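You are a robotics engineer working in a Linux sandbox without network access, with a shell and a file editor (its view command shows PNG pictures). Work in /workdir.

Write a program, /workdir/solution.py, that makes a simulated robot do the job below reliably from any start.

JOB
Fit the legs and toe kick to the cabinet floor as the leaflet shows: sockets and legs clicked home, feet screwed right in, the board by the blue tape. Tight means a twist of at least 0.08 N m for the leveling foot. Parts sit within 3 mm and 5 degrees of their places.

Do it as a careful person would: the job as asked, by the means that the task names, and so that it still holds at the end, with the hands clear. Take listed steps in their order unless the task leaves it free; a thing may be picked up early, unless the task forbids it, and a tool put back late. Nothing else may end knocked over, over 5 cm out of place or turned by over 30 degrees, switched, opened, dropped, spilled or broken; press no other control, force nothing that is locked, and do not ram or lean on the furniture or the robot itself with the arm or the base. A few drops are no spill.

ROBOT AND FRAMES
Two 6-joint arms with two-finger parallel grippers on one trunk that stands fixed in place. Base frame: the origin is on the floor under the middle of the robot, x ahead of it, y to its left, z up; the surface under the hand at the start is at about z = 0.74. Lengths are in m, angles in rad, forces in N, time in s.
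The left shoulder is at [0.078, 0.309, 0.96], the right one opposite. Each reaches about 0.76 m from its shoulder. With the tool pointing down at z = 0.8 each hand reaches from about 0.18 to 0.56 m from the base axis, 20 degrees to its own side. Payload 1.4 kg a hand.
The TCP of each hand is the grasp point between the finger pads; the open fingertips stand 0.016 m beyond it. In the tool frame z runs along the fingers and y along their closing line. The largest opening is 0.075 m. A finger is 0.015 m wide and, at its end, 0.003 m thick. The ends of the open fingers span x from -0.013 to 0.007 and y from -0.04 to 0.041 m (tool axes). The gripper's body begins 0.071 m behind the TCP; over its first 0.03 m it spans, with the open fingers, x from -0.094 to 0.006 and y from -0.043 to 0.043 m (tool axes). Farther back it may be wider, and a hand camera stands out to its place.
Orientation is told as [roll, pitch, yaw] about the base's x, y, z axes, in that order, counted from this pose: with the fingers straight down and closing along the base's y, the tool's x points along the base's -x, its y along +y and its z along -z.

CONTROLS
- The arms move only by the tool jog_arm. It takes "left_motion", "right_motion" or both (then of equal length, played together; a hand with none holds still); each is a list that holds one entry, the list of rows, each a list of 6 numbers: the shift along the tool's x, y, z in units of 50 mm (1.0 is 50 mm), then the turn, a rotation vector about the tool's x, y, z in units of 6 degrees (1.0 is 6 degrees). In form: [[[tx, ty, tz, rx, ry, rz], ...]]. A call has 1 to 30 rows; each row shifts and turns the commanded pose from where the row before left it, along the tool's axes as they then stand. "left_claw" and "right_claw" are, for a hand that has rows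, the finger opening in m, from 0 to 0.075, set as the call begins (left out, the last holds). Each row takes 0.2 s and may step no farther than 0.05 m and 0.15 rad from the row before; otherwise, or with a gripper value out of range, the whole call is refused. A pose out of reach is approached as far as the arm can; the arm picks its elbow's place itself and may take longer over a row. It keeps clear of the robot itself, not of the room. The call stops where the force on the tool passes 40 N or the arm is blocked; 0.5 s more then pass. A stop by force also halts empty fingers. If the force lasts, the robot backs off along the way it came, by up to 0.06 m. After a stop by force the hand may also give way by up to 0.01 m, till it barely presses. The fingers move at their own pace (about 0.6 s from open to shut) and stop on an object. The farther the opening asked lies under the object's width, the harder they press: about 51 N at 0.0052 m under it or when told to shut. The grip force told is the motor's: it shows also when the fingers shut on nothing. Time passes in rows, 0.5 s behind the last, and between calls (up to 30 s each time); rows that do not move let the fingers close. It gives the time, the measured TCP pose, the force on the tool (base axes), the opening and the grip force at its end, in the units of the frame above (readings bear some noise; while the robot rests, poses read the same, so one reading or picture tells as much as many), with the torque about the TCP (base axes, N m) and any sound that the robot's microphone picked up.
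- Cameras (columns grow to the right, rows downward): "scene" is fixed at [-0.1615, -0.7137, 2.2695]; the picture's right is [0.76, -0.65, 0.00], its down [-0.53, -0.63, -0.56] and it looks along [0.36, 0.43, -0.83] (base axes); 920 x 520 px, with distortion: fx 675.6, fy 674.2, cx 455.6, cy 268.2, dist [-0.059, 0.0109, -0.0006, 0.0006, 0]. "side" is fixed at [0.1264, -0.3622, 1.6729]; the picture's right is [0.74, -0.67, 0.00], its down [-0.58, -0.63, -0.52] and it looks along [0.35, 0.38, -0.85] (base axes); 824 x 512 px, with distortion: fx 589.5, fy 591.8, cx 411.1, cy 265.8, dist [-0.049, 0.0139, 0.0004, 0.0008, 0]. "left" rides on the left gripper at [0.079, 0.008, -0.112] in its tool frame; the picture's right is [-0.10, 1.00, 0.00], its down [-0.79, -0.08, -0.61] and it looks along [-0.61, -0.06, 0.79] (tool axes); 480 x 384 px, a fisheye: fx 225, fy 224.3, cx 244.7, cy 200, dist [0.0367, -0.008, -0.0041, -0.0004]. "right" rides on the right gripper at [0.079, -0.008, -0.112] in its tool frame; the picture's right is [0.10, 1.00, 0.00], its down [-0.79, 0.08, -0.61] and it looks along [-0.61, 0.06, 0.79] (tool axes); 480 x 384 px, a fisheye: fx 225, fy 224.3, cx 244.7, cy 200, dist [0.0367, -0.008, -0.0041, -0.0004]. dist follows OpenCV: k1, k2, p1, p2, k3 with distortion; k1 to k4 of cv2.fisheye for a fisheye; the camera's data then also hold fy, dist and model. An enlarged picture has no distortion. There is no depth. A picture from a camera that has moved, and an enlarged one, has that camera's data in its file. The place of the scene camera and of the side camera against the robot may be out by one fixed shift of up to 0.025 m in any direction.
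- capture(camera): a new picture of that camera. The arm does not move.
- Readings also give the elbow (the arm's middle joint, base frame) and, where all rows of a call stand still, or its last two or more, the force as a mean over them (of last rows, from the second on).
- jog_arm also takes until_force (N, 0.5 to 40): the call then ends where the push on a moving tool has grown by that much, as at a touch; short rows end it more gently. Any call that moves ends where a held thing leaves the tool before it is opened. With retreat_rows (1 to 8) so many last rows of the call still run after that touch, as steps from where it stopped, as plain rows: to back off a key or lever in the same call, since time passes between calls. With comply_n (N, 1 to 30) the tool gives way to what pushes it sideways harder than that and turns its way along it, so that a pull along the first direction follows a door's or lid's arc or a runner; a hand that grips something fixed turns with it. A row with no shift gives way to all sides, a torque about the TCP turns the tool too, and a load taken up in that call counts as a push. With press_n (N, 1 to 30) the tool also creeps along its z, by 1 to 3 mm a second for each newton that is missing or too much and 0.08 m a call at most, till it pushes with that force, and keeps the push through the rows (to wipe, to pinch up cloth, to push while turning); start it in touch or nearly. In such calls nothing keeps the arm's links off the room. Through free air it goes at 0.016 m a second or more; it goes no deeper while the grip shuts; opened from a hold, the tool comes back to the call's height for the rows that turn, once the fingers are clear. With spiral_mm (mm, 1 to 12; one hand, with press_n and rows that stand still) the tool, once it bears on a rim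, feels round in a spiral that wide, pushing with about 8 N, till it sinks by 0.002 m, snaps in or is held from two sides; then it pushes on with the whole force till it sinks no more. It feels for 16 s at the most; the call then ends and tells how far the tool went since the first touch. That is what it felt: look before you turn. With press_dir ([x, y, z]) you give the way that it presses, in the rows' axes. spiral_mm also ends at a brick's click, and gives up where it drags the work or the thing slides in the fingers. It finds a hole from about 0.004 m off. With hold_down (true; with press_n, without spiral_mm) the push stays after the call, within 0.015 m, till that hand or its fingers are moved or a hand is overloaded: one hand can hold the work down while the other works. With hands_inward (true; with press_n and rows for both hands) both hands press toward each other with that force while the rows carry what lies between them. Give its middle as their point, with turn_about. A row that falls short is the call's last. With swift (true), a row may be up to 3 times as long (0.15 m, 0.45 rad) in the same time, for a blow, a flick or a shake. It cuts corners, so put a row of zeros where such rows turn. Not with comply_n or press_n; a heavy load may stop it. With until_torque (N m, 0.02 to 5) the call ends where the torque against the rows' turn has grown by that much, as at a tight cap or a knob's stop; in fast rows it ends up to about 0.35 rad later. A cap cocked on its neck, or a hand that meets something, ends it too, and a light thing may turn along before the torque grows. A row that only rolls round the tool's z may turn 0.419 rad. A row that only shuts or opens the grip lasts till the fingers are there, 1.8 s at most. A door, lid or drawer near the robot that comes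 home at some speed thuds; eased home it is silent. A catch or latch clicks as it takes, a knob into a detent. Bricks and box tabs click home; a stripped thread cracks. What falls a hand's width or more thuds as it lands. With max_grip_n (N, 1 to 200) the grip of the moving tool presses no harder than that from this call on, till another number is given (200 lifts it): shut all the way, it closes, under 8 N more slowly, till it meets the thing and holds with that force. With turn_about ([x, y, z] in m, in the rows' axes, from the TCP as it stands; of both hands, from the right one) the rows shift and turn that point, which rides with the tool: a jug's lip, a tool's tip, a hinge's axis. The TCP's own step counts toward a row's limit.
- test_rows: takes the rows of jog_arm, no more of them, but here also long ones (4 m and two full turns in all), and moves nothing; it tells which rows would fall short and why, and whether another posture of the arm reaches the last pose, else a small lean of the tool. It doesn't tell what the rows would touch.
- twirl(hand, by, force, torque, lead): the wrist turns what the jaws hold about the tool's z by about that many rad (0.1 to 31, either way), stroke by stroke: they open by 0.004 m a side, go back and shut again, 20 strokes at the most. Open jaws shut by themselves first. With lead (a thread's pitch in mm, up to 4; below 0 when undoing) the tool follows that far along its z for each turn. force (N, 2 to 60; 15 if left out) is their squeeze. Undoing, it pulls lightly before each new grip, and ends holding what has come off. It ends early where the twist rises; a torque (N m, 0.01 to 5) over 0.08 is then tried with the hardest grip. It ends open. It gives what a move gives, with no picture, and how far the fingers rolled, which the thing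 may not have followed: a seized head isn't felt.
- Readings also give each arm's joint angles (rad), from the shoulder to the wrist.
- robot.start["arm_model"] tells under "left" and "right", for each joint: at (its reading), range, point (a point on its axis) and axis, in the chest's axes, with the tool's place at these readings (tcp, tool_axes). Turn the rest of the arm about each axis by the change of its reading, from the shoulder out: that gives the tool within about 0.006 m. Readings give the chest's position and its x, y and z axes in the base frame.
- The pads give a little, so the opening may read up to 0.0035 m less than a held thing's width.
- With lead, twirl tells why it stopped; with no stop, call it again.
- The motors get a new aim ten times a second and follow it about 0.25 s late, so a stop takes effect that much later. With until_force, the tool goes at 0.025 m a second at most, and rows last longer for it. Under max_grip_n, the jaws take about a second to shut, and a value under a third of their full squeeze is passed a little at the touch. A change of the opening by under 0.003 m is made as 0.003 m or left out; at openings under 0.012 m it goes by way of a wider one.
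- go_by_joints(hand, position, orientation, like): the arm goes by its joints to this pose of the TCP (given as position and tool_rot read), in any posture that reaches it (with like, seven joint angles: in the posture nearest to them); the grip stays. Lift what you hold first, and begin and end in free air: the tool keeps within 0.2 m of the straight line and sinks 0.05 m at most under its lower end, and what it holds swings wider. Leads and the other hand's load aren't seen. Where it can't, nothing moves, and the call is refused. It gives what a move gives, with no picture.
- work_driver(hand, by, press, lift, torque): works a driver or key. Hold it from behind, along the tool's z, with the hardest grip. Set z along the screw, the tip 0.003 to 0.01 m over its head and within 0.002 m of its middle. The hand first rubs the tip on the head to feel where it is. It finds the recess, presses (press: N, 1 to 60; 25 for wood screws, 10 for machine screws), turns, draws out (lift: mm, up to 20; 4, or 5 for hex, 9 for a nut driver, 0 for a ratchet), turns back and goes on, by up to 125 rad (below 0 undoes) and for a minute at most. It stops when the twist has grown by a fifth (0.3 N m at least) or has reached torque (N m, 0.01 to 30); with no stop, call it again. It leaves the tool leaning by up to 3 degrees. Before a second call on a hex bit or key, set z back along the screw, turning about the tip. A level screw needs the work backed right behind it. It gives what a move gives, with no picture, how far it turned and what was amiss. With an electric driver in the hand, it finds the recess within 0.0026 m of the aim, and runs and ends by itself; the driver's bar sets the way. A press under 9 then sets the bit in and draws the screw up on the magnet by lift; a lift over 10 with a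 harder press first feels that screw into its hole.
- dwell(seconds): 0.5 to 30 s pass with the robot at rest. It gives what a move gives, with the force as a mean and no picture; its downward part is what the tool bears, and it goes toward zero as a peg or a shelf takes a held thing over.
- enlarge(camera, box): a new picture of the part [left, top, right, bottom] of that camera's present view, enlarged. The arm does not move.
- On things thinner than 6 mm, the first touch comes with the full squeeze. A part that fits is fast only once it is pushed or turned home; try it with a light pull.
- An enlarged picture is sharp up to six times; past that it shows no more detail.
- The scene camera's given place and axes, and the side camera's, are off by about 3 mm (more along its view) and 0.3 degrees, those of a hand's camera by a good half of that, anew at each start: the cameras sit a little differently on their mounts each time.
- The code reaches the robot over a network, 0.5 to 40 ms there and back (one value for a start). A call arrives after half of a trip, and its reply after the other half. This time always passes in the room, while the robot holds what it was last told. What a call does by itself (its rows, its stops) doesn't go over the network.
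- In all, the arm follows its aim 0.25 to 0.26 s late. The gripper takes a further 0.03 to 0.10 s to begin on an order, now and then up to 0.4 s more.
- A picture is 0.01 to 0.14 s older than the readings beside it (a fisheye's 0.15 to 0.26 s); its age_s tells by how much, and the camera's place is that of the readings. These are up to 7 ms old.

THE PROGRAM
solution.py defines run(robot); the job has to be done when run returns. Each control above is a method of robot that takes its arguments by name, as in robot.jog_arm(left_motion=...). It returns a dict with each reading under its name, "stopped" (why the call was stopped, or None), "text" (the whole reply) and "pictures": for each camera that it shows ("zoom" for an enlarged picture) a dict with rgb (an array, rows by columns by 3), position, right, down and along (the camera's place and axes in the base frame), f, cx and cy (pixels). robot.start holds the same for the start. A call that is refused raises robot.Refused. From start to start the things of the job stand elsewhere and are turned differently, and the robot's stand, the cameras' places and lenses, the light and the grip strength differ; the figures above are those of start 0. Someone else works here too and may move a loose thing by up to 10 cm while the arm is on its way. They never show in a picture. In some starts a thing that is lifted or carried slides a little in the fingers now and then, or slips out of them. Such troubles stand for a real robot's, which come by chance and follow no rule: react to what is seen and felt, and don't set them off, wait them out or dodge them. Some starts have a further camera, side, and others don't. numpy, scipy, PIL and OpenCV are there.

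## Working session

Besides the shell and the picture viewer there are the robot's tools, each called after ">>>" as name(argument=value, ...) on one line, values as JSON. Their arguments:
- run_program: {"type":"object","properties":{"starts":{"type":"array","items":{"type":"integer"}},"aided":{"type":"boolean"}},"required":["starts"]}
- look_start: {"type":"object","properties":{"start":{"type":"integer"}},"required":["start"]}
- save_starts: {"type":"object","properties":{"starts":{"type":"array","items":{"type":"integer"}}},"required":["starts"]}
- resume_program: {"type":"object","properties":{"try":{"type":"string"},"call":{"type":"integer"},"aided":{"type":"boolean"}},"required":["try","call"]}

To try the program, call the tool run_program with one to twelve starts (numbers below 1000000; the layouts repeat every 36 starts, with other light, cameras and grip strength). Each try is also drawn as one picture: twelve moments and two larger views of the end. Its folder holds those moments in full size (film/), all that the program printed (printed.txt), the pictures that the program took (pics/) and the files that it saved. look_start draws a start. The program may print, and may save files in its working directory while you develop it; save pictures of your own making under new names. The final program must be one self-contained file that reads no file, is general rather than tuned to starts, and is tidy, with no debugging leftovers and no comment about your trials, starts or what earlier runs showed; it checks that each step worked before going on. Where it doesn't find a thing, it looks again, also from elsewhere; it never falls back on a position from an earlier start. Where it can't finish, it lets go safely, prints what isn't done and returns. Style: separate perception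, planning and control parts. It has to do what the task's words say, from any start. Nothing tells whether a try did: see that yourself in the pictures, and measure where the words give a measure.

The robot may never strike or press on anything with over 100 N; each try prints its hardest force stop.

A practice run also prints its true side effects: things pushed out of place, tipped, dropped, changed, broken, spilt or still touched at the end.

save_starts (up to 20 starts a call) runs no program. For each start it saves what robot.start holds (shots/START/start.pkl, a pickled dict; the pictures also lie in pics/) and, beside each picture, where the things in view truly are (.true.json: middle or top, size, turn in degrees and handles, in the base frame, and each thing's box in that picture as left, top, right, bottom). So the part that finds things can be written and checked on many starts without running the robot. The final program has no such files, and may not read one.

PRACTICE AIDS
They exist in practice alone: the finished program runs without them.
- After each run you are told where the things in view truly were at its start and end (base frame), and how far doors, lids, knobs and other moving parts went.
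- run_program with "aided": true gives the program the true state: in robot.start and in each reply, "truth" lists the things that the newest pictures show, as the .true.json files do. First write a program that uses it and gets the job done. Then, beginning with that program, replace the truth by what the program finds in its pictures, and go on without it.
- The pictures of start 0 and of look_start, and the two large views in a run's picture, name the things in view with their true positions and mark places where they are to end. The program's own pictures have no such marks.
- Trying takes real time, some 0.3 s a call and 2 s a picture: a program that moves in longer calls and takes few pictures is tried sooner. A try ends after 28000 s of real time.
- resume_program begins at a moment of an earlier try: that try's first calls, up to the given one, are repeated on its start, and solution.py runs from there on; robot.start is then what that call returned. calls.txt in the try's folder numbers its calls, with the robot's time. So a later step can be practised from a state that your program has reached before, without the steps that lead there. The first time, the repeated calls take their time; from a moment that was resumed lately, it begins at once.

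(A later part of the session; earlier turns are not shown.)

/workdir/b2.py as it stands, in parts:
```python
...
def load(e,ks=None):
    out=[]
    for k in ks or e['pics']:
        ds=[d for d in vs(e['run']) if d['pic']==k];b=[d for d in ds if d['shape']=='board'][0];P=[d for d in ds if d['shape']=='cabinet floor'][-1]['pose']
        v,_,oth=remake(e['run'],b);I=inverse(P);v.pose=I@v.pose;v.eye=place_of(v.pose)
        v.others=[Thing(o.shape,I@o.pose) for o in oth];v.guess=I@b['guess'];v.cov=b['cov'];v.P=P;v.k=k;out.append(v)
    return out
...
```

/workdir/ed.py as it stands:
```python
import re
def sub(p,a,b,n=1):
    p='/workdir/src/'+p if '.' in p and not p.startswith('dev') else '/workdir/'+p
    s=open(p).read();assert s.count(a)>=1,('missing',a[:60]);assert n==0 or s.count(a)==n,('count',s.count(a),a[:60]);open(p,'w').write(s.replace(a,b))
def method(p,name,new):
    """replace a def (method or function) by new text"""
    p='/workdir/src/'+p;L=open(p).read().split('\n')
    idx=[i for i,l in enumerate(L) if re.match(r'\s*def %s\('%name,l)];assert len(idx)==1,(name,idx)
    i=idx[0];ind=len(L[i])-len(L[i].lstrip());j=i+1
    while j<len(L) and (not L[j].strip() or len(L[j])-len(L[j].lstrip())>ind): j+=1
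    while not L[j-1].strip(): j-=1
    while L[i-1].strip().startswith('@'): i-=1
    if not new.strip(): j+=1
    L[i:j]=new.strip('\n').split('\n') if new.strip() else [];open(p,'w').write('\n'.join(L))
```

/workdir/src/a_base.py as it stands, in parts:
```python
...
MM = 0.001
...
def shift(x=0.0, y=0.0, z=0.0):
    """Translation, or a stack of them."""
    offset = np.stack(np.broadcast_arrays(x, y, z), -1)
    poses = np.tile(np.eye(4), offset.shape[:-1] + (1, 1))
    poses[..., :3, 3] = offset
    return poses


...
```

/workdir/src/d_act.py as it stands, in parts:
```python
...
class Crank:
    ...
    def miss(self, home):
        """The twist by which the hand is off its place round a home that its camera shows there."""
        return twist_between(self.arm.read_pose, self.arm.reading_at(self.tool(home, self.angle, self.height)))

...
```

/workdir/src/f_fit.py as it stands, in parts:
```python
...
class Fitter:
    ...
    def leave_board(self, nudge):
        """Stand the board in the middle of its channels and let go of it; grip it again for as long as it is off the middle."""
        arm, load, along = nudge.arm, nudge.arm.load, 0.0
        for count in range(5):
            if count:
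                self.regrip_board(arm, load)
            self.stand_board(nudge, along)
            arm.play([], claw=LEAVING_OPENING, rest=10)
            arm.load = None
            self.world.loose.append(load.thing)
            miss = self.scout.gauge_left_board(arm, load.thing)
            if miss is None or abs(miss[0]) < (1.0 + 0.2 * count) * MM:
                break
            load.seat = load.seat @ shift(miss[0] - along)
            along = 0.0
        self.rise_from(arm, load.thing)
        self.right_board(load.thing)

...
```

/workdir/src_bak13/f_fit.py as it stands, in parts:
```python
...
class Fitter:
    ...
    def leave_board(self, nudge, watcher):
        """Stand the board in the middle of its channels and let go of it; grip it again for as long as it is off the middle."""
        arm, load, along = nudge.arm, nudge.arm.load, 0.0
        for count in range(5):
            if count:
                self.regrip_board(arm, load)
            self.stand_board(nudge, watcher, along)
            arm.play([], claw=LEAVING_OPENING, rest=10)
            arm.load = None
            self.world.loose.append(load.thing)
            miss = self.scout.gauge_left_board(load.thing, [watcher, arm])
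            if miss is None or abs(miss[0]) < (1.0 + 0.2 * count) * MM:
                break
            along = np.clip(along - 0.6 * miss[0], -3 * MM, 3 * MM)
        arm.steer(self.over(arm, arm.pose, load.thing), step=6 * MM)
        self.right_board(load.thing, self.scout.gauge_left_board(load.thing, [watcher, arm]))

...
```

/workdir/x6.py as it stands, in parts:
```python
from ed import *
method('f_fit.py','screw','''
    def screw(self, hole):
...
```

```bash
cd /workdir && sed -n 240,295p src/e_job.py; cat dev_head.py dev_main.py dev_x.py dev_r.py dev_b.py dev_1.py; cat mock.py
```

```text
        return -0.56 < x < 0.62 and -0.26 < y < 0.44

    def sight(self, arm, thing, again=False):
        """Measure a loose thing anew, with less doubt if that is done again. If it is gone, strike it off."""
        shape, others, millimetres = thing.shape, self.in_the_way(arm, [thing]), 2.0 if again else 4.0
        view = arm.view(thing.middle, shape.radius + 25 * MM)
        unsure = camera_doubt(view, thing.middle, millimetres, 0.6) + doubt((millimetres, millimetres, 0.5), (0.6, 0.6, millimetres))
        sighting = locate({view: others}, shape, thing.pose, unsure)
        if sighting.match < 0.7 and (not again or sighting.match < 0.5):
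            other = identify(view, [shape], thing.middle, self.world.support(thing.middle), others, sighting.match + 0.15)
            if other:
                thing.pose, thing.ends_known = other.pose, other.ends_known
                raise Setback(f"a {shape.name} lies otherwise than it seemed")
        strayed = np.linalg.norm(apply(sighting.pose, shape.middle) - thing.middle) > 12 * MM
        if not sighting.good(0.65 if strayed else 0.5, 0.1) or strayed and not has_colour(view, shape, sighting.pose, others):
            self.world.lose(thing)
            raise Setback(f"a {shape.name} is not where it was")
        thing.pose = sighting.pose
        if not thing.ends_known:
            tell_ends(view, thing, others)

    def learn_ends(self, leg):
        """Look along a leg until it shows which of its ends is open."""
        axis = leg.pose[:3, 2]
        for aside, slant in itertools.product((0, 25, -25), (50, 35, 65)):
            if not leg.ends_known:
                arm = min(self.arms, key=lambda arm: np.linalg.norm(leg.middle - arm.linkage.base))
                bearing = wrap(2 * (np.arctan2(axis[1], axis[0]) - np.arctan2(*(leg.middle - arm.linkage.base)[1::-1]))) / 2
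                if self.look_at(leg.middle, 0.26, [arm], bearing=bearing + aside * DEG, slant=slant * DEG)[1]:
                    self.sight(arm, leg)

    # ---------------------------------------------------------------- the work in hand

    def sight_load(self, arm, margin, view=None):
        """Measure how the held part sits between the fingers; returns whether the view shows it.

        It keeps its seat unless another one fits the picture better by the margin.
        """
        load, shape = arm.load, arm.load.thing.shape
        others, guess = self.in_the_way(arm, [load.thing]), arm.pose @ load.seat
        view = view or arm.view(load.thing.middle, shape.radius + 15 * MM)

        def unsure(slide):
            spin = doubt(0.1, (0.1, 0.1, 4 * slide), guess)
            return doubt((2.5 * slide, min(1.5, 3 * slide), 2.5 * slide), (slide, 4 * slide, slide), arm.pose) + spin

        best = refine({view: others}, shape, guess, guess, unsure(0.12 if margin else 0.6))
        if margin:
            best.pose = guess
        for slide, lead in ((1, margin + 0.04), (3.5, max(margin, 0.25))):
            if best.match + best.detail + lead < 1.95:
                other = locate({view: others}, shape, guess, unsure(slide))
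                if other.match + other.detail > max(best.match + best.detail + lead, 1.25):
                    best = other
        if best.good(0.55, 0.08):
            load.seat, load.thing.pose = inverse(arm.pose) @ best.pose, best.pose

# ---------------------------------------------------------------- dev
import pickle,time,sys,traceback
np.set_printoptions(precision=4,suppress=True,linewidth=200)
class Spy:
    def __init__(s,robot):
        s.r=robot;s.start=robot.start;s.Refused=robot.Refused;s.n=0;s.truth=robot.start.get('truth');s.clock=robot.start.get('clock',0);s.pic=None;s.npic=0;s.last=None
    def __getattr__(s,name):
        f=getattr(s.r,name)
        def g(**k):
            assert s.n<G.get('cap',3000),'cap';r=f(**k);s.n+=1;s.clock=r.get('clock',s.clock);s.last=r
            if r.get('pictures'): s.pic=list(r['pictures'].values())[0];s.truth=r.get('truth');s.npic+=1
            return r
        return g
def packed(p):
    q=dict(p);q['rgb']=cv2.imencode('.jpg',np.asarray(p['rgb'],np.uint8),[cv2.IMWRITE_JPEG_QUALITY,97,cv2.IMWRITE_JPEG_SAMPLING_FACTOR,cv2.IMWRITE_JPEG_SAMPLING_FACTOR_444])[1];return q
def guarded(f):
    def g(robot):
        try: f(robot)
        except Exception as e:
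            tb=traceback.extract_tb(e.__traceback__);print('CRASH',repr(e),[(t.name,t.lineno) for t in tb[-4:]])
    return g

import io,functools,os
LOG=open('log.txt','w');G={}
def log(*a):
    s=G.get('spy');print('%4d %6.1f'%((s.n,s.clock) if s else (0,0)),*a,file=LOG,flush=True)
def mm(v): return '['+' '.join('%.1f'%x for x in np.ravel(v)/MM)+']'
def dg(v): return '['+' '.join('%.1f'%x for x in np.ravel(v)/DEG)+']'
def tw(a,b): t=twist_between(a,b);return mm(t[:3])+dg(t[3:])
def brief(x):
    if isinstance(x,Arm): return x.side
    if isinstance(x,Shape): return x.name
    if isinstance(x,Thing): return '%s@%s/%.0f'%(x.shape.name,mm(x.middle),lean_of(x.pose)/DEG)
    if isinstance(x,Move): return '%s %s c%.1f lean%.0f al%.0f %s'%(x.arm.side,brief(x.thing),x.cost,np.arccos(-(x.thing.pose@x.grasp)[2,2].clip(-1,1))/DEG,np.arccos(-x.grasp[2,2].clip(-1,1))/DEG,'final' if x.final else 'stage'+mm(place_of(x.goal)))
    if isinstance(x,(str,int,bool)): return str(x)
    if isinstance(x,float): return '%.4f'%x
    return ''
def trace(cls,name,after=None,before=True):
    f=getattr(cls,name)
    @functools.wraps(f)
    def g(self,*a,**k):
        if before: log(name,*[b for b in map(brief,a) if b])
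        r=f(self,*a,**k)
        if after:
            t=after(self,r,*a)
            if t: log('   ',name,'>',t)
        return r
    setattr(cls,name,g)
SHAPES={s.name:s for s in (CLIP_RING,CLIP_CHANNEL,PANEL,SOCKET,LEG,FOOT,CLIP,BOARD,LEAFLET,RACK,ROBOT_BEAM,HAND,LINK)}
class Pk(pickle.Pickler):
    def persistent_id(s,o):
        if isinstance(o,Shape): return o.name
        if isinstance(o,Spy): return 'spy'
        if isinstance(o,View) : return 'view'
class Up(pickle.Unpickler):
    def persistent_load(s,i): return G['spy'] if i=='spy' else None if i=='view' else SHAPES[i]
    def find_class(s,m,n): return globals()[n] if n in globals() and m.split('.')[0] not in('numpy','builtins') else super().find_class(m,n)
def state(job):
    return dict(world=job.world.__dict__,arms=[{**a.__dict__,'linkage':a.linkage.errors} for a in job.arms])
def flat(o):
    if isinstance(o,(Thing,Load)):
        if id(o) not in flat.seen: flat.seen[id(o)]=('OBJ',type(o).__name__,id(o),{k:flat(v) for k,v in o.__dict__.items()})
        return flat.seen[id(o)]
    if isinstance(o,Shape): return ('SHAPE',o.name)
    if isinstance(o,(Spy,View)): return None
    if isinstance(o,dict): return ('DICT',[(flat(k),flat(v)) for k,v in o.items()])
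    if isinstance(o,list): return [flat(v) for v in o]
    if isinstance(o,tuple): return ('TUP',[flat(v) for v in o])
    return o
def unflat(o,seen):
    if isinstance(o,list): return [unflat(v,seen) for v in o]
    if not isinstance(o,tuple): return o
    if o[0]=='SHAPE': return SHAPES[o[1]]
    if o[0]=='DICT': return {unflat(k,seen):unflat(v,seen) for k,v in o[1]}
    if o[0]=='TUP': return tuple(unflat(v,seen) for v in o[1])
    if o[2] not in seen: seen[o[2]]=globals()[o[1]](**{k:unflat(v,seen) for k,v in o[3].items()})
    return seen[o[2]]
STATES={};CALLS=[]
def checkpoint(job,tag=''):
    flat.seen={};STATES[G['spy'].n]=pickle.dumps(flat(state(job)));pickle.dump(STATES,open('states.pkl','wb'));log('CHECKPOINT',tag)
def restore(job,folder,n):
    st=unflat(pickle.loads(pickle.load(open(folder+'/states.pkl','rb'))[n]),{})
    job.world.__dict__.update(st['world'])
    for a,d in zip(job.arms,st['arms']):
        a.linkage.errors=d['linkage']
        for k in d:
            if k not in('robot','linkage','lens'): setattr(a,k,d[k])
_cap=Spy.__getattr__
def _spy(s,name):
    g=_cap(s,name)
    def h(**k):
        r=g(**k)
        if name in('capture','enlarge'): s.cam=k['camera']
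        elif r.get('stopped') or r.get('heard'): log('      !',str(r.get('stopped'))[15:75],'|',r.get('heard'),[r.get(h+'_force') for h in('left','right') if h+'_motion' in k] if r.get('heard') else '')
        if name=='jog_arm' and 'job' in G:
            a=[a for a in G['job'].arms if a.side+'_motion' in k][0];CALLS.append((s.n,a.side,a.aim,k,{x:y for x,y in r.items() if x.startswith(a.side) or x in('stopped','heard')},sys._getframe(4).f_code.co_name))
        return r
    return h
Spy.__getattr__=_spy
def pic(): return '#%d'%(G['spy'].npic+G.get('pic0',0))
VIEWS=[]
_locate=locate
_vi=View.__init__
def _vinit(s,*a): _vi(s,*a);s.pic=G['spy'].npic+G.get('pic0',0) if 'spy' in G else 0
View.__init__=_vinit
def locate(looks,shape,guess,cov):
  s=_locate(looks,shape,guess,cov)
  if G.get('verbose'):
        log('      see',*['#%d'%v.pic for v in looks],shape.name,'m%.2f d%.2f v%.2f'%(s.match,s.detail,s.in_view),tw(guess@shift(*shape.middle),s.pose@shift(*shape.middle)))
        for view,others in looks.items(): VIEWS.append(dict(n=G['spy'].n,pic=view.pic,cam=view.pose.copy(),side='left' if view.linkage.sense<0 else 'right',errors=view.linkage.errors.copy(),mount=view.mount,width=[a.width for a in G['job'].arms if a.linkage is view.linkage][0],shape=shape.name,guess=guess.copy(),cov=cov,pose=s.pose.copy(),others=[(o.shape.name,o.pose.copy()) for o in others]))
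  return s
_print=print
def print(*a,**k):
    if 'file' not in k: log('PRINT',*a)
    _print(*a,**k)
def tru(job,hole,names=('leveling foot','cabinet leg','leg socket','toe kick clip')):
    T=G['spy'].truth
    if not T: return ''
    T=T['things'] if isinstance(T,dict) else T
    f=[t for t in T if t['name']=='cabinet floor']
    if f: G['tp']=f[0]
    f=G.get('tp')
    if not f: return ''
    P=shift(*f['centre'][:2],PANEL_Z)@turn('z',f['yaw']*DEG);out=[]
    for t in T:
        p=apply(inverse(P),np.array(t['centre']))/MM
        if hole is None:
            if t['name']=='toe kick board': out.append('board%s t%s y%.0f'%(mm(p*MM),t['tilt'],wrap((t['yaw']-f['yaw'])*DEG)/DEG))
        elif t['name'] in names and np.hypot(*(p[:2]-HOLES[hole]))<25:
            out.append('%s(%.0f %.0f %.0f t%s y%.0f)'%(t['name'].split()[-1],*(p[:2]-HOLES[hole]),p[2],t['tilt'],wrap((t['yaw']-f['yaw'])*DEG)/DEG))
    return ' T:'+' '.join(out)
def true_seat(arm):
    T=G['spy'].truth
    if not T or not arm.load: return ''
    T=T['things'] if isinstance(T,dict) else T
    th=arm.load.thing;c=[t for t in T if t['name'].split()[-1]==th.shape.name]
    if not c: return ''
    t=min(c,key=lambda t:np.linalg.norm(t['centre']-th.middle))
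    return ' T%s t%s/%.0f'%(mm(t['centre']-th.middle),t['tilt'],lean_of(th.pose)/DEG)
def setup(robot):
    spy=G['spy']=Spy(robot);job=G['job']=Job(spy)
    for n in('take','press_again','set_down','rake','pull_panel','insert','screw','let_go','back_off','put_aside','take_board','insert_board','draw_board','square_clips','regrip_board','tighten_with_clip','straighten','lift_off'):
        if hasattr(Fitter,n): trace(Fitter,n)
    trace(Fitter,'stroke',lambda s,r,c,hole,*a:'%.0f tw %.2f add %.2f'%(s.world.turned[hole]/DEG,c.twists[-1],c.added_twist),False)
    trace(Fitter,'foot_height',lambda s,r,arm,hole,*a:'h %.1f off%s'%(r/MM,mm(apply(inverse(s.world.home(FOOT,hole)),s.world.fitted[FOOT,hole].middle)[:2]))+tru(job,hole),False)
    trace(Fitter,'leave',None)
    trace(Scout,'height_of_fitted',lambda s,r,arm,shape,hole,*a:'' if shape is FOOT else 'h %s'%(r and round(r/MM,1))+tru(job,hole),False)
    trace(Arm,'unwind')
    trace(Crank,'miss',lambda s,r,*a:'@%.0f '%(s.angle/DEG)+mm(r[:3])+dg(r[3:]),False)
    trace(Crank,'swing',lambda s,r,*a:s.push and '@%.0f F%s T%s'%(s.angle/DEG,s.arm.force.round(0),s.arm.torque),False)
    def after_go(s,r,depth,force=0,*a):
        t='%.1f/%.0fN%s d %.1f off%s F%s T%s'%(depth/MM,force,' wig' if a else '',s.depth/MM,tw(shift(*s.depth*s.down)@s.start@shift(*s.point),s.arm.pose@shift(*s.point)),s.arm.force.round(0),s.arm.torque)
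        if G.get('flex') and force>=10:
            v=s.arm.view();W=job.world;g=W.panel.pose;x=_locate({v:job.scout.in_the_way(s.arm)},PANEL,g,camera_doubt(v,place_of(g),5,1.5))
            true=g@inverse(x.pose)@s.arm.linkage.true_pose(s.arm.joints);t+=' cam'+tw(s.arm.pose,true)
            G.setdefault('FLEX',[]).append((s.arm.side,s.arm.linkage.errors.copy(),s.arm.joints,true,s.arm.force,s.arm.torque,force,x.match,s.point));pickle.dump(G['FLEX'],open('flex.pkl','wb'))
        return t
    trace(Plunge,'go',after_go,False)
    trace(Fitter,'close_in',lambda s,r,arm,th,g,*a:tw(th.pose@g,arm.pose),False)
    trace(Scout,'gauge',lambda s,r,arm,hole,*a:tw(spun_like(r,arm.load.thing.pose) if arm.load.thing.shape.round else r,arm.load.thing.pose)+' rl%.1f'%(lean_of(r,s.world.panel.pose)/DEG)+tru(job,hole),False)
    f4=Scout.sight_load
    def sight_load(s,arm,margin,*a):
        old=arm.load.seat.copy();r=f4(s,arm,margin,*a);mid=shift(*arm.load.thing.shape.middle)
        if not r or np.abs(old-arm.load.seat).max()>1e-6: log('   seat',margin,r,tw(old@mid,arm.load.seat@mid),true_seat(arm))
        return r
    Scout.sight_load=sight_load
    trace(Scout,'check_panel',lambda s,r:mm(place_of(s.world.panel.pose))+'%.1f'%(yaw_of(s.world.panel.pose)/DEG),False)
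    trace(Arm,'grip',lambda s,r,*a:'w %.1f'%(s.width/MM),False)
    for n in('find_missing','learn_ends','find_board','find_panel','check_panel'): trace(Scout,n,lambda s,r,*a:'',n!='learn_ends')
    f=Job.bring
    def bring(self,shape,hole,*a):
        checkpoint(self,'%s %s'%(shape.name,hole));return f(self,shape,hole,*a)
    Job.bring=bring
    trace(Scout,'clip_turn',lambda s,r,w,hole:('None' if r is None else '%.1f'%(r/DEG))+' @%.0f'%(s.world.turned[hole]/DEG)+tru(job,hole,('toe kick clip','leveling foot')),False)
    trace(Scout,'post_watcher',lambda s,r,arm,p,*a:mm(apply(inverse(s.world.panel.pose),place_of(r.pose@r.mount))),False)
    trace(Scout,'gauge_left_board',lambda s,r,*a:('None' if r is None else mm(r[:3])+dg(r[3:]))+tru(job,None),False)
    trace(Clamp,'go',lambda s,r,*a:'%s %s'%(mm(s.state[:3]),[(mm(place_of(a.pose)-place_of(s.starts[a])),round(a.width/MM,1)) for a in s.inwards]),False)
    trace(Scout,'gauge_held_board',lambda s,r,arm,*w:tw(np.eye(4),inverse(r)@arm.load.thing.pose)+' F'+str(arm.force.round(0))+tru(job,None),False)
    def after_fb(s,r,*a):
        return tw(np.eye(4),inverse(s.world.panel.pose)@r.pose)+tru(job,None)
    trace(Scout,'find_board',after_fb,False)
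    f3=Job.fit_board
    def fit_board(self,*a): checkpoint(job,'board');return f3(self,*a)
    Job.fit_board=fit_board
    f2=Fitter.screw
    def screw(self,*a): checkpoint(job,'screw');return f2(self,*a)
    Fitter.screw=screw
    return job
def finish(job):
    checkpoint(job,'end');pickle.dump(VIEWS,open('views.pkl','wb'));pickle.dump(CALLS,open('calls.pkl','wb'))
    _print('t %.0f n %d fitted %d'%(G['spy'].clock,G['spy'].n,len(job.world.fitted)))
RESUME=[]
for s_ in (72,77,82,87,90,93,100,80,84,91,89):
    for l_ in open('/workdir/runs/052_start%d/log.txt'%s_):
        if 'CHECKPOINT board' in l_: RESUME.append(('052_start%d'%s_,int(l_.split()[0]),float(l_.split()[1])));break
FLEX=False
def tb():
    G['spy'].capture(camera='scene');T=G['spy'].truth;T=T['things'] if isinstance(T,dict) else T
    return [('%.0f %.0f %.0f t%d y%d %s'%(*np.array(t['centre'])/MM,t['tilt'],t['yaw'],(np.array(t['foot_top_z'])/MM-740).round().astype(int))) for t in T if t['name']=='toe kick board']
def STEP(job):
    G['verbose']=0;F,S,W,P=job.fitter,job.scout,job.world,job.planner
    board=S.find_board();print('est',mm(board.middle),tb())
    def say(c):
        print(mm(c.state[:3]),*['%s w%.1f'%(mm(place_of(a.pose)-place_of(c.starts[a])),a.width/MM) for a in job.arms],*tb())
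        if c.state[2]==0: [a.view(apply(a.pose,FINGERTIP),.05) for a in job.arms]
    F.draw_board(board,say);print(tb())
GRIP,SQUEEZE=25,10
@guarded
def run(robot):
    job=setup(robot)
    key=round(robot.start['clock'],1)
    folder,n=min(RESUME,key=lambda r:abs(r[2]-key))[:2]
    restore(job,'/workdir/runs/'+folder,n);G['spy'].n+=n;G['pic0']=len(robot.start.get('pictures') or {})
    for a in job.arms: a.note(robot.start)
    try:
        G['verbose']=1;G['flex']=FLEX
        job.TRIES=3
        STEP(job)
    finally: finish(job)
@guarded
def run(robot):
    job=setup(robot);G['cap']=1100
    try:
        if job.persist(job.prepare):
            for t in job.world.loose: log(brief(t),t.ends_known)
            log('panel',mm(place_of(job.world.panel.pose)),'%.1f'%(yaw_of(job.world.panel.pose)/DEG),[mm(a.linkage.errors[8:11]) for a in job.arms],len([t for t in job.world.fixtures if t.shape is LEAFLET]))
            G['verbose']=1;checkpoint(job,'room');job.TRIES=4
            globals()['CLIP_LEAD']=0.0
            if job.persist(job.make_room) and all(job.persist(job.fit,sh,h) for sh in(SOCKET,CLIP) for h in CLIP_HOLES):
                W=job.world
                for sh in (LEG,FOOT):
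                    for h in HOLES: W.fitted[sh,h]=Thing(sh,W.home(sh,h))
                job.persist(job.fit_board)
        if not job.persist(job.withdraw): job.give_up()
    finally: finish(job)
@guarded
def run(robot):
    job=setup(robot)
    try:
        if job.persist(job.prepare):
            for t in job.world.loose: log(brief(t),t.ends_known)
            log('panel',mm(place_of(job.world.panel.pose)),'%.1f'%(yaw_of(job.world.panel.pose)/DEG))
            G['verbose']=1;checkpoint(job,'room')
            if job.persist(job.make_room): job.work()
        if not job.persist(job.withdraw): job.give_up()
        job.report()
    finally: finish(job)
# kinematic mock: python mock.py "[layouts]" [verbose]
import sys,os,types,pickle,time
os.environ['OMP_NUM_THREADS']='1'
from lib_truth import truth
src=open('/workdir/sol.py').read()
M=types.ModuleType('m');sys.modules['m']=M;exec(compile(src,'sol.py','exec'),M.__dict__)
from m import *
np.set_printoptions(precision=3,suppress=True,linewidth=200)
SH={'leg socket':SOCKET,'cabinet leg':LEG,'leveling foot':FOOT,'toe kick clip':CLIP,'toe kick board':BOARD}
START=pickle.load(open('/workdir/shots/0/start.pkl','rb'))
class Fake:
    Refused=KeyError
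    def __init__(s):
        s.start=START;s.t=0;s.n=0;s.pics=0;s.arms={}
    def capture(s,camera): return {'pictures':START['pictures']}
    def jog_arm(s,**k):
        return {x:y for h in ('left','right') if h+'_motion' in k for x,y in s.one(h,k).items()}
    def one(s,h,k):
        a=s.arms[h];T=a.aim.copy();rows=k[h+'_motion'][0];assert len(rows)<=30
        for r in rows:
            assert np.linalg.norm(r[:3])<=1.0001 and np.linalg.norm(r[3:])*6*DEG<=.15
            S=shift(*np.array(r[:3])*.05);S[:3,:3]=Rotation.from_rotvec(np.array(r[3:])*6*DEG).as_matrix();T=T@S
        q=np.clip(a.linkage.backward(T),Linkage.LOW,Linkage.HIGH);T=a.linkage.forward(q);s.t+=.2*len(rows)+.5;s.n+=1
        return {h+'_position':T[:3,3],h+'_tool_rot':Rotation.from_matrix((T@FINGERS_DOWN)[:3,:3]).as_euler('xyz'),h+'_force':[0,0,0],h+'_wrist_torque':[0,0,0],h+'_width':k.get(h+'_claw',a.width),'stopped':None}
def view(s,point=None,radius=0):
    s.robot.pics+=1;v=type("V",(),dict(linkage=s.linkage,pose=s.linkage.camera_pose(s.joints,s.mount)))();v.eye=place_of(v.pose);return v
Arm.view=view
def press(s,*a,**k): s.arm.clicks+=1
Plunge.press=press
_grip=Arm.grip
WID=[.04]
_pb=Fitter.take_board
def pb(s,m,g): WID[0]=.0119+.01*(m.thing.middle[0]>.61 and 'Bdraw' not in LINE);return _pb(s,m,g)
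Fitter.take_board=pb
_sz=Fitter.seize
def sz(s,*a): WID[0]=.04;return _sz(s,*a)
Fitter.seize=sz
_glb=Scout.gauge_left_board;NG=[0]
def glb(s,b,e):
    _glb(s,b,e);return np.array([0,0,0,.2*(sys._getframe(1).f_code.co_name!='inspect_board'),0,0])
Scout.gauge_left_board=glb
def grip(s,*a): _grip(s,*a);s.width=WID[0]
Arm.grip=grip;Arm.holds=lambda s,w:s.width==WID[0]
M.locate=lambda v,sh,g,c:Sighting(g.copy(),doubt(.2,.1),1,1,1)
M.refine=lambda v,sh,p,g,c:Sighting(g.copy(),doubt(.2,.1),1,1,1)
def ct(s,w,h): return wrap(2*DEG-max(0,s.world.turned[h]-1085*DEG))
Scout.clip_turn=ct
_h=Scout.height_of_fitted
def hf(s,arm,shape,hole,*a,**k):
    if shape is FOOT: s.world.fitted[shape,hole].pose=s.world.home(shape,hole)@shift(0,0,max(0,.009*(1-s.world.turned[hole]/(6*np.pi))))
    return _h(s,arm,shape,hole,*a,**k)
Scout.height_of_fitted=hf
Crank.added_twist=property(lambda s:.2*(s.height==0 and len(s.twists)>28 or s.push==0 and s.height==0))
LOST=[]
_lose=World.lose
def lose(s,t): t.shape is BOARD or LOST.append(t);_lose(s,t)
Scout.find_board=lambda s,touched=0:s.world.at_hand(BOARD)[0]
World.lose=lose
def fm(s,*a,**k):
    s.world.loose+=LOST;LOST.clear();s.world.last_seen=None
Scout.find_missing=fm;Scout.look_into=lambda *a:None
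LINE=[]
def note(cls,name,f):
    g=getattr(cls,name)
    def h(s,*a,**k):
        LINE.append(f(s,*a));return g(s,*a,**k)
    setattr(cls,name,h)
ang=lambda T:np.arccos(-T[2,2].clip(-1,1))/DEG
note(Fitter,'take',lambda s,m:m.thing.shape.name[0].upper()+m.arm.side[0]+('%.0f'%ang(m.grasp) if m.final else '%.0f'%ang(m.thing.pose@m.grasp)+('_' if m.goal[2,2]<.5 else '^')))
note(Fitter,'rake',lambda s,t,a,tool,d:'RAKE-%s%s%.0f/%.0f'%(t.shape.name,a.side[0],ang(tool),np.linalg.norm(d)/MM))
note(Fitter,'take_board',lambda s,m,g:'B%s x%.0f p%.0f sk%.0f ln%.0f'%(m.arm.side[0],m.grasp[0,3]/MM,ang(m.grasp),np.linalg.norm(rotation_vector(g@inverse(m.grasp)))/DEG,np.arccos(m.goal[2,2].clip(-1,1))/DEG))
note(Fitter,'square_clips',lambda s,t,p:'Bsq'+''.join(a.side[0] for a,_ in t))
note(Fitter,'draw_board',lambda s,*a:'Bdraw')
note(Fitter,'pull_panel',lambda s,a,tool,d:'Pull%s%.0f/%.0f'%(a.side[0],ang(tool),np.linalg.norm(d)/MM))
Scout.check_panel=lambda s:None
_st=Planner.stroke
def st(s,f):
    a,g,sw=r=_st(s,f);LINE.append('(%s%.0f/%.0f)'%(a.side[0],ang(g),sw/DEG));return r
Planner.stroke=st
M.print=lambda *a:LINE.append('<<'+' '.join(map(str,a))+'>>')
def make(s,rng=None):
    r=Fake();job=Job(r);r.arms={a.side:a for a in job.arms};W=job.world;W.ground=TABLE_Z;T=truth(s)
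    f=[t for t in T if t['name']=='cabinet floor'][0];W.panel=Thing(PANEL,shift(*f['centre'][:2],PANEL_Z)@turn('z',f['yaw']*DEG))
    for t in T:
        if t['name'] in SH:
            sh=SH[t['name']];tilt=min(sh.rests,key=lambda a:abs(lean_of(a)-t['tilt']*DEG));tilt=sh.rests[np.random.randint(1,4) if t['centre'][0]>.5 else 3] if sh is CLIP and os.environ.get('FLIP') else tilt;W.loose.append(Thing(sh,sh.resting(np.array(t['centre']),TABLE_Z,tilt,t['yaw']*DEG)))
            if sh is BOARD: W.fixtures.append(Thing(LEAFLET,W.loose[-1].pose@shift({5:-.08,34:-.08,0:.047,7:.09}.get(s,0),.06,0)@LEAFLET_LEAN))
    rack=find_rack(W.panel,W.at_hand(SOCKET))
    if rack is not None: W.fixtures+=[Thing(RACK,rack),Thing(RACK,rack@shift(RACK_SPAN,0,0))]
    if rng is not None:
        for a in job.arms: L=a.linkage;L.errors=rng.normal(size=17)*Linkage.ERROR_SIZE*.9;L.errors[8:11]=0;L.errors[8:11]=place_of(L.forward(L.USUAL)-L.true_pose(L.USUAL))
    return job
if __name__=='__main__':
  for s in eval(sys.argv[1]):
    t0=time.time();LINE.clear();job=make(s,np.random.default_rng(s+int(sys.argv[3])) if len(sys.argv)>3 else None);job.TRIES=3
    job.persist(job.make_room);job.work();job.persist(job.withdraw)
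    L=LINE if len(sys.argv)>2 and sys.argv[2]=='1' else [x for x in LINE if x[0] in'<BP' or 'RAKE' in x]
    print(s,'fit',len(job.world.fitted),'n%d t%.0f'%(job.arms[0].robot.n,job.arms[0].robot.t),*L,'%.0fs'%(time.time()-t0),flush=True)
```

```bash
cd /workdir && python - <<'E'
from ed import *
sub('f_fit.py',"""            load.seat = load.seat @ shift(miss[0] - along)
            along = 0.0
""","""            along = np.clip(along - 0.6 * miss[0], -3 * MM, 3 * MM)
""")
E
sed -i 's/;v.eye=[^;]*//' w0.py b2.py; sed -n 5,12p w0.py; grep -n "eye" b2.py src/*.py | grep -v "np.eye" ; cat dev_f.py | head -20; cat src/b_see.py | sed -n 1,140p
```

```text
def pics(r): return sorted([f for f in glob.glob(rundir(r)+'/pics/*.png') if not os.path.basename(f).startswith('000_')],key=lambda f:int(os.path.basename(f).split('_')[0]))
def views(r): return pickle.load(open(rundir(r)+'/views.pkl','rb'))
def remake(r,d):
    L=Linkage(d['side']);L.errors=d['errors'];v=View(loadpic(pics(r)[d['pic']-1]),L,d['mount'],d['width'])
    if 'cam' in d: v.pose=d['cam']
    return v,SHAPES[d['shape']],[Thing(SHAPES[n],p) for n,p in d['others']]
def show(r,ks,n=3,name='a',size=400):
    V=views(r);ims=[]
src/a_base.py:131:    def entry(self, eye, rays, shrink):
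src/a_base.py:133:        eye, half = eye - self.middle, self.half - shrink
src/a_base.py:135:        near, far = (-np.sign(rays) * half - eye) / rays, (np.sign(rays) * half - eye) / rays
src/a_base.py:137:            square, along = (rays[:, :2] ** 2).sum(1), rays[:, :2] @ eye[:2]
src/a_base.py:138:            root = along ** 2 - square * (eye[:2] @ eye[:2] - half[0] ** 2)
src/a_base.py:213:    def entry(self, eye, rays, shrink=0.0):
src/a_base.py:214:        return np.minimum.reduce([solid.entry(eye, rays, shrink) for solid in self.solids])
src/b_see.py:25:        self.fisheye = picture["dist"] if picture.get("model") == "fisheye" else None
src/b_see.py:34:    def eye(self):
src/b_see.py:38:        return angle * np.polyval([*self.fisheye[::-1], 1.0], angle ** 2)
src/b_see.py:41:        if self.fisheye is None:
src/b_see.py:48:        return self.pixels_of((points - self.eye) @ self.pose[:3, :3])
src/b_see.py:53:        if self.fisheye is not None:
src/b_see.py:57:        return self.eye + rays * (height - self.eye[2]) / np.minimum(rays[..., 2:], -1e-3)
src/b_see.py:61:        return self.focal[0] / np.linalg.norm(point - self.eye)
src/b_see.py:71:        if self.fisheye is not None:
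src/b_see.py:85:        rays, entries = points - self.eye, np.full(len(points), np.inf)
src/b_see.py:86:        near = np.linalg.norm(np.cross(unit(rays), thing.middle - self.eye), axis=1) < thing.shape.radius + 2 * margin
src/b_see.py:88:            entries[near] = thing.shape.entry(apply(inverse(thing.pose), self.eye), rays[near] @ thing.pose[:3, :3], -margin)
src/b_see.py:111:        eye = apply(inverse(pose), view.eye)
src/b_see.py:112:        edges = np.vstack([shape.edges] + [self._flanks(solid, eye, shape.spacing) for solid in shape.solids if solid.round])
src/b_see.py:113:        rays = edges[:, :3] - eye
src/b_see.py:118:            seen = shape.entry(eye, rays, 0.3 * MM) > 1
src/b_see.py:127:            ahead, behind = (np.isfinite(shape.entry(eye, rays + side * 1.2 * MM * across)) for side in (1, -1))
src/b_see.py:135:    def _flanks(solid, eye, spacing):
src/b_see.py:138:        spread = np.arccos(min(1.0, solid.half[0] / (np.hypot(*eye[:2]) + 1e-9)))
src/b_see.py:139:        feet = [radius * np.array([np.cos(a), np.sin(a)]) for a in np.arctan2(eye[1], eye[0]) + np.array([-spread, spread])]
src/b_see.py:293:    return pivot_doubt(point - view.eye, millimetres, degrees)
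src/b_see.py:393:    upper = apply(inverse(leg.pose), view.eye)[2] > 40 * MM
src/b_see.py:397:    if unit(view.eye - place_of(end)) @ end[:3, 2] > 0.25 and view.shows(np.vstack([bore, rim]), others).mean() > 0.9:
def rt(job,w):
    w.view();T=G['spy'].truth;T=T['things'] if isinstance(T,dict) else T
    f=[t for t in T if t['name']=='cabinet floor'][0];P=shift(*f['centre'][:2],PANEL_Z)@turn('z',f['yaw']*DEG)
    def near(n): return sorted([(apply(inverse(P),np.array(t['centre']))/MM,t) for t in T if t['name']==n and abs(apply(inverse(P),np.array(t['centre']))[0])<.17 and abs(apply(inverse(P),np.array(t['centre']))[1]-.1)<.05],key=lambda x:x[0][0])
    S=near('leg socket');C=near('toe kick clip');B=near('toe kick board');o=np.mean([p for p,_ in S],0)*[1,1,0]-[0,78,0] if len(S)==2 else np.zeros(3)
    return ' '.join('%.0f %.0f t%d'%(*(p-o)[1:],t['tilt']) for p,t in B)+' c'+','.join('%.0f/%d'%(p[1]-s[1],t['tilt']) for (p,t),(s,_) in zip(C,S))
def restart(job):
    F,S,W=job.fitter,job.scout,job.world;arm=job.holder;w=[a for a in job.arms if a is not arm][0]
    arm.steer(shift(0,0,40*MM)@arm.pose,step=4*MM);n=Nudge(arm)
    F.slide_in(arm,lambda:S.gauge_held_board(arm,w));return n,w
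def funnel(job,n,w,tests):
    F,S,W=job.fitter,job.scout,job.world;arm=n.arm;load=arm.load
    for k,(tilt,back,push,gap,way) in enumerate(tests):
        if k: F.regrip_board(arm,load)
        F.stand_board(n,w,tilt,back,push);home=W.home(BOARD,None)
        def at(): t=twist_between(np.eye(4),inverse(home)@arm.linkage.true_pose(arm.joints)@load.seat);return '(%.1f %.1f r%.1f)'%(t[1]/MM,t[2]/MM,t[3]/DEG)
        s=[str((tilt,back,push,gap,way)),at(),rt(job,w)]
        arm.play([],claw=gap*MM,rest=5);s+=['| ajar %.1f'%(arm.width/MM),rt(job,w)]
        n.rest();p0=arm.pose@load.seat
        for y in np.arange(1,way+.1,1): n.to(shift(*y*MM*home[:3,1])@p0)


# ======================================================================================
# Perception
# ======================================================================================


def picture_pose(picture):
    """The pose of a picture's camera, as the robot reads it."""
    pose = shift(*picture["position"])
    pose[:3, :3] = Rotation.from_matrix(np.c_[picture["right"], picture["down"], picture["along"]]).as_matrix()
    return pose


class View:
    """A picture from a hand camera; mount is the camera's pose in the tool frame."""

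    def __init__(self, picture, linkage, mount, opening):
        self.linkage, self.mount = linkage, mount
        self.joints = linkage.backward(picture_pose(picture) @ inverse(mount))
        self.rgb = np.asarray(picture["rgb"], np.float32)
        self.log = np.log(self.rgb + 10)
        self.focal = np.array([picture["f"], picture.get("fy") or picture["f"]])
        self.centre = np.array([picture["cx"], picture["cy"]])
        self.fisheye = picture["dist"] if picture.get("model") == "fisheye" else None
        self.size = np.array(self.rgb.shape[1::-1])
        self.update_pose()
        self.open = self._open_pixels(opening)

    def update_pose(self):
        self.pose = self.linkage.camera_pose(self.joints, self.mount)

    @property
    def eye(self):
        return place_of(self.pose)

    def _bent(self, angle):
        return angle * np.polyval([*self.fisheye[::-1], 1.0], angle ** 2)

    def pixels_of(self, local):
        if self.fisheye is None:
            return self.centre + self.focal * local[..., :2] / np.maximum(local[..., 2:], 1e-3)
        off_axis = np.hypot(local[..., 0], local[..., 1]) + 1e-12
        angle = np.minimum(np.arctan2(off_axis, local[..., 2]), 1.5)
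        return self.centre + self.focal * local[..., :2] * (self._bent(angle) / off_axis)[..., None]

    def project(self, points):
        return self.pixels_of((points - self.eye) @ self.pose[:3, :3])

    def on_plane(self, pixels, height):
        """Where the rays of these pixels meet a level plane."""
        flat = (np.asarray(pixels, float) - self.centre) / self.focal
        if self.fisheye is not None:
            angles = np.linspace(0, 1.5, 150)
            flat = unit(flat) * np.tan(np.interp(np.linalg.norm(flat, axis=-1, keepdims=True), self._bent(angles), angles))
        rays = np.concatenate([flat, np.ones_like(flat[..., :1])], -1) @ self.pose[:3, :3].T
        return self.eye + rays * (height - self.eye[2]) / np.minimum(rays[..., 2:], -1e-3)

    def scale(self, point):
        """Pixels per metre at a point."""
        return self.focal[0] / np.linalg.norm(point - self.eye)

    def fill(self, mask, pixels, value):
        hull = cv2.convexHull(np.clip(pixels, -4000, 4000).round().astype(np.int32))
        cv2.fillConvexPoly(mask, hull, value)

    def _open_pixels(self, opening):
        """Mask of the pixels that show neither the robot's hand nor the rim of the lens."""
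        mask = np.zeros(self.rgb.shape[:2], np.uint8)
        mask[3:-3, 3:-3] = 1
        if self.fisheye is not None:
            mask &= cv2.circle(np.zeros_like(mask), tuple(int(c) for c in self.centre), int(1.1 * self.focal[0]), 1, -1)
        bodies = [HAND_BODY.corners()]
        for side, outline in itertools.product((-1, 1), (FINGER[:4], FINGER[2:6], FINGER[4:])):
            x, z, thickness = outline.T
            bodies.append(np.vstack([np.c_[x, side * (opening / 2 + out), z] for out in (0 * x, thickness)]))
        for corners in bodies:
            padded = (corners[:, None] + 2.5 * MM * np.vstack([np.eye(3), -np.eye(3)])).reshape(-1, 3)
            spans = (corners[:, None] + corners[None]).reshape(-1, 3) / 2
            self.fill(mask, self.pixels_of(apply(inverse(self.mount), np.vstack([padded, spans]))), 0)
        return mask.astype(np.float32)

    def meets(self, points, thing, margin):
        """The multiple of the way to each point at which the sight meets a thing, swollen by the margin."""
        rays, entries = points - self.eye, np.full(len(points), np.inf)
        near = np.linalg.norm(np.cross(unit(rays), thing.middle - self.eye), axis=1) < thing.shape.radius + 2 * margin
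        if near.any():
            entries[near] = thing.shape.entry(apply(inverse(thing.pose), self.eye), rays[near] @ thing.pose[:3, :3], -margin)
        return entries

    def shows(self, points, others=(), tint=np.zeros(3)):
        """Which points are in the picture, not hidden by the hand or the others, and not seen against a like tint."""
        seen = sample(self.open, self.project(points)) > 0.5
        for thing in others:
            seen &= self.meets(points, thing, 1 * MM) > (9.0 if unit(thing.shape.tints[0]) @ unit(tint) > 0.85 else 0.985)
        return seen


def sample(image, pixels):
    """Image values at an array of pixel places; zero outside the image."""
    if pixels.size == 0:
        return np.zeros(pixels.shape[:-1] + image.shape[2:])
    grid = pixels.reshape(-1, pixels.shape[-2] if pixels.ndim > 1 else 1, 2).astype(np.float32)
    return cv2.remap(image, grid, None, cv2.INTER_LINEAR).reshape(pixels.shape[:-1] + image.shape[2:])


class Outline:
    """The edges of a shape that a view should show, and how they move in it when the shape moves."""

    def __init__(self, view, shape, pose, others=()):
        eye = apply(inverse(pose), view.eye)
        edges = np.vstack([shape.edges] + [self._flanks(solid, eye, shape.spacing) for solid in shape.solids if solid.round])
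        rays = edges[:, :3] - eye
        if shape.flat:
            side = edges[:, 2] * (np.cross(edges[:, 3:], UP) * rays).sum(1) * view.focal[0] / (rays ** 2).sum(1)
            seen = (edges[:, 2] == 0) | (side > 3)  # a lower edge shows where the side over it is some pixels wide
        else:
            seen = shape.entry(eye, rays, 0.3 * MM) > 1
        seen &= np.linalg.norm(np.cross(edges[:, 3:], unit(rays)), axis=1) > 0.2
        self.expected = np.count_nonzero(seen)
        seen &= view.shows(apply(pose, edges[:, :3]), others, shape.tints[0])
        edges, rays = edges[seen], rays[seen]
        across = np.cross(edges[:, 3:], UP) if shape.flat else unit(np.cross(edges[:, 3:], rays))
        if shape.flat:
            self.border = np.ones(len(edges), bool)
        else:
            ahead, behind = (np.isfinite(shape.entry(eye, rays + side * 1.2 * MM * across)) for side in (1, -1))
            self.border = ahead != behind
            across[ahead & ~behind] *= -1
        self.view, self.shape = view, shape
        self.points, self.tangents, self.across = edges[:, :3], edges[:, 3:], across
        self.move_to(pose)

    @staticmethod
    def _flanks(solid, eye, spacing):
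        """The two lines along which the sight grazes a cylinder."""
        radius, (bottom, top) = solid.half[0] / MM, (solid.middle[2] + np.array([-1, 1]) * solid.half[2]) / MM
        spread = np.arccos(min(1.0, solid.half[0] / (np.hypot(*eye[:2]) + 1e-9)))
        feet = [radius * np.array([np.cos(a), np.sin(a)]) for a in np.arctan2(eye[1], eye[0]) + np.array([-spread, spread])]
        return np.vstack([line((*foot, bottom), (*foot, top), spacing) for foot in feet])[:None if spread > 0.2 else 0]
```

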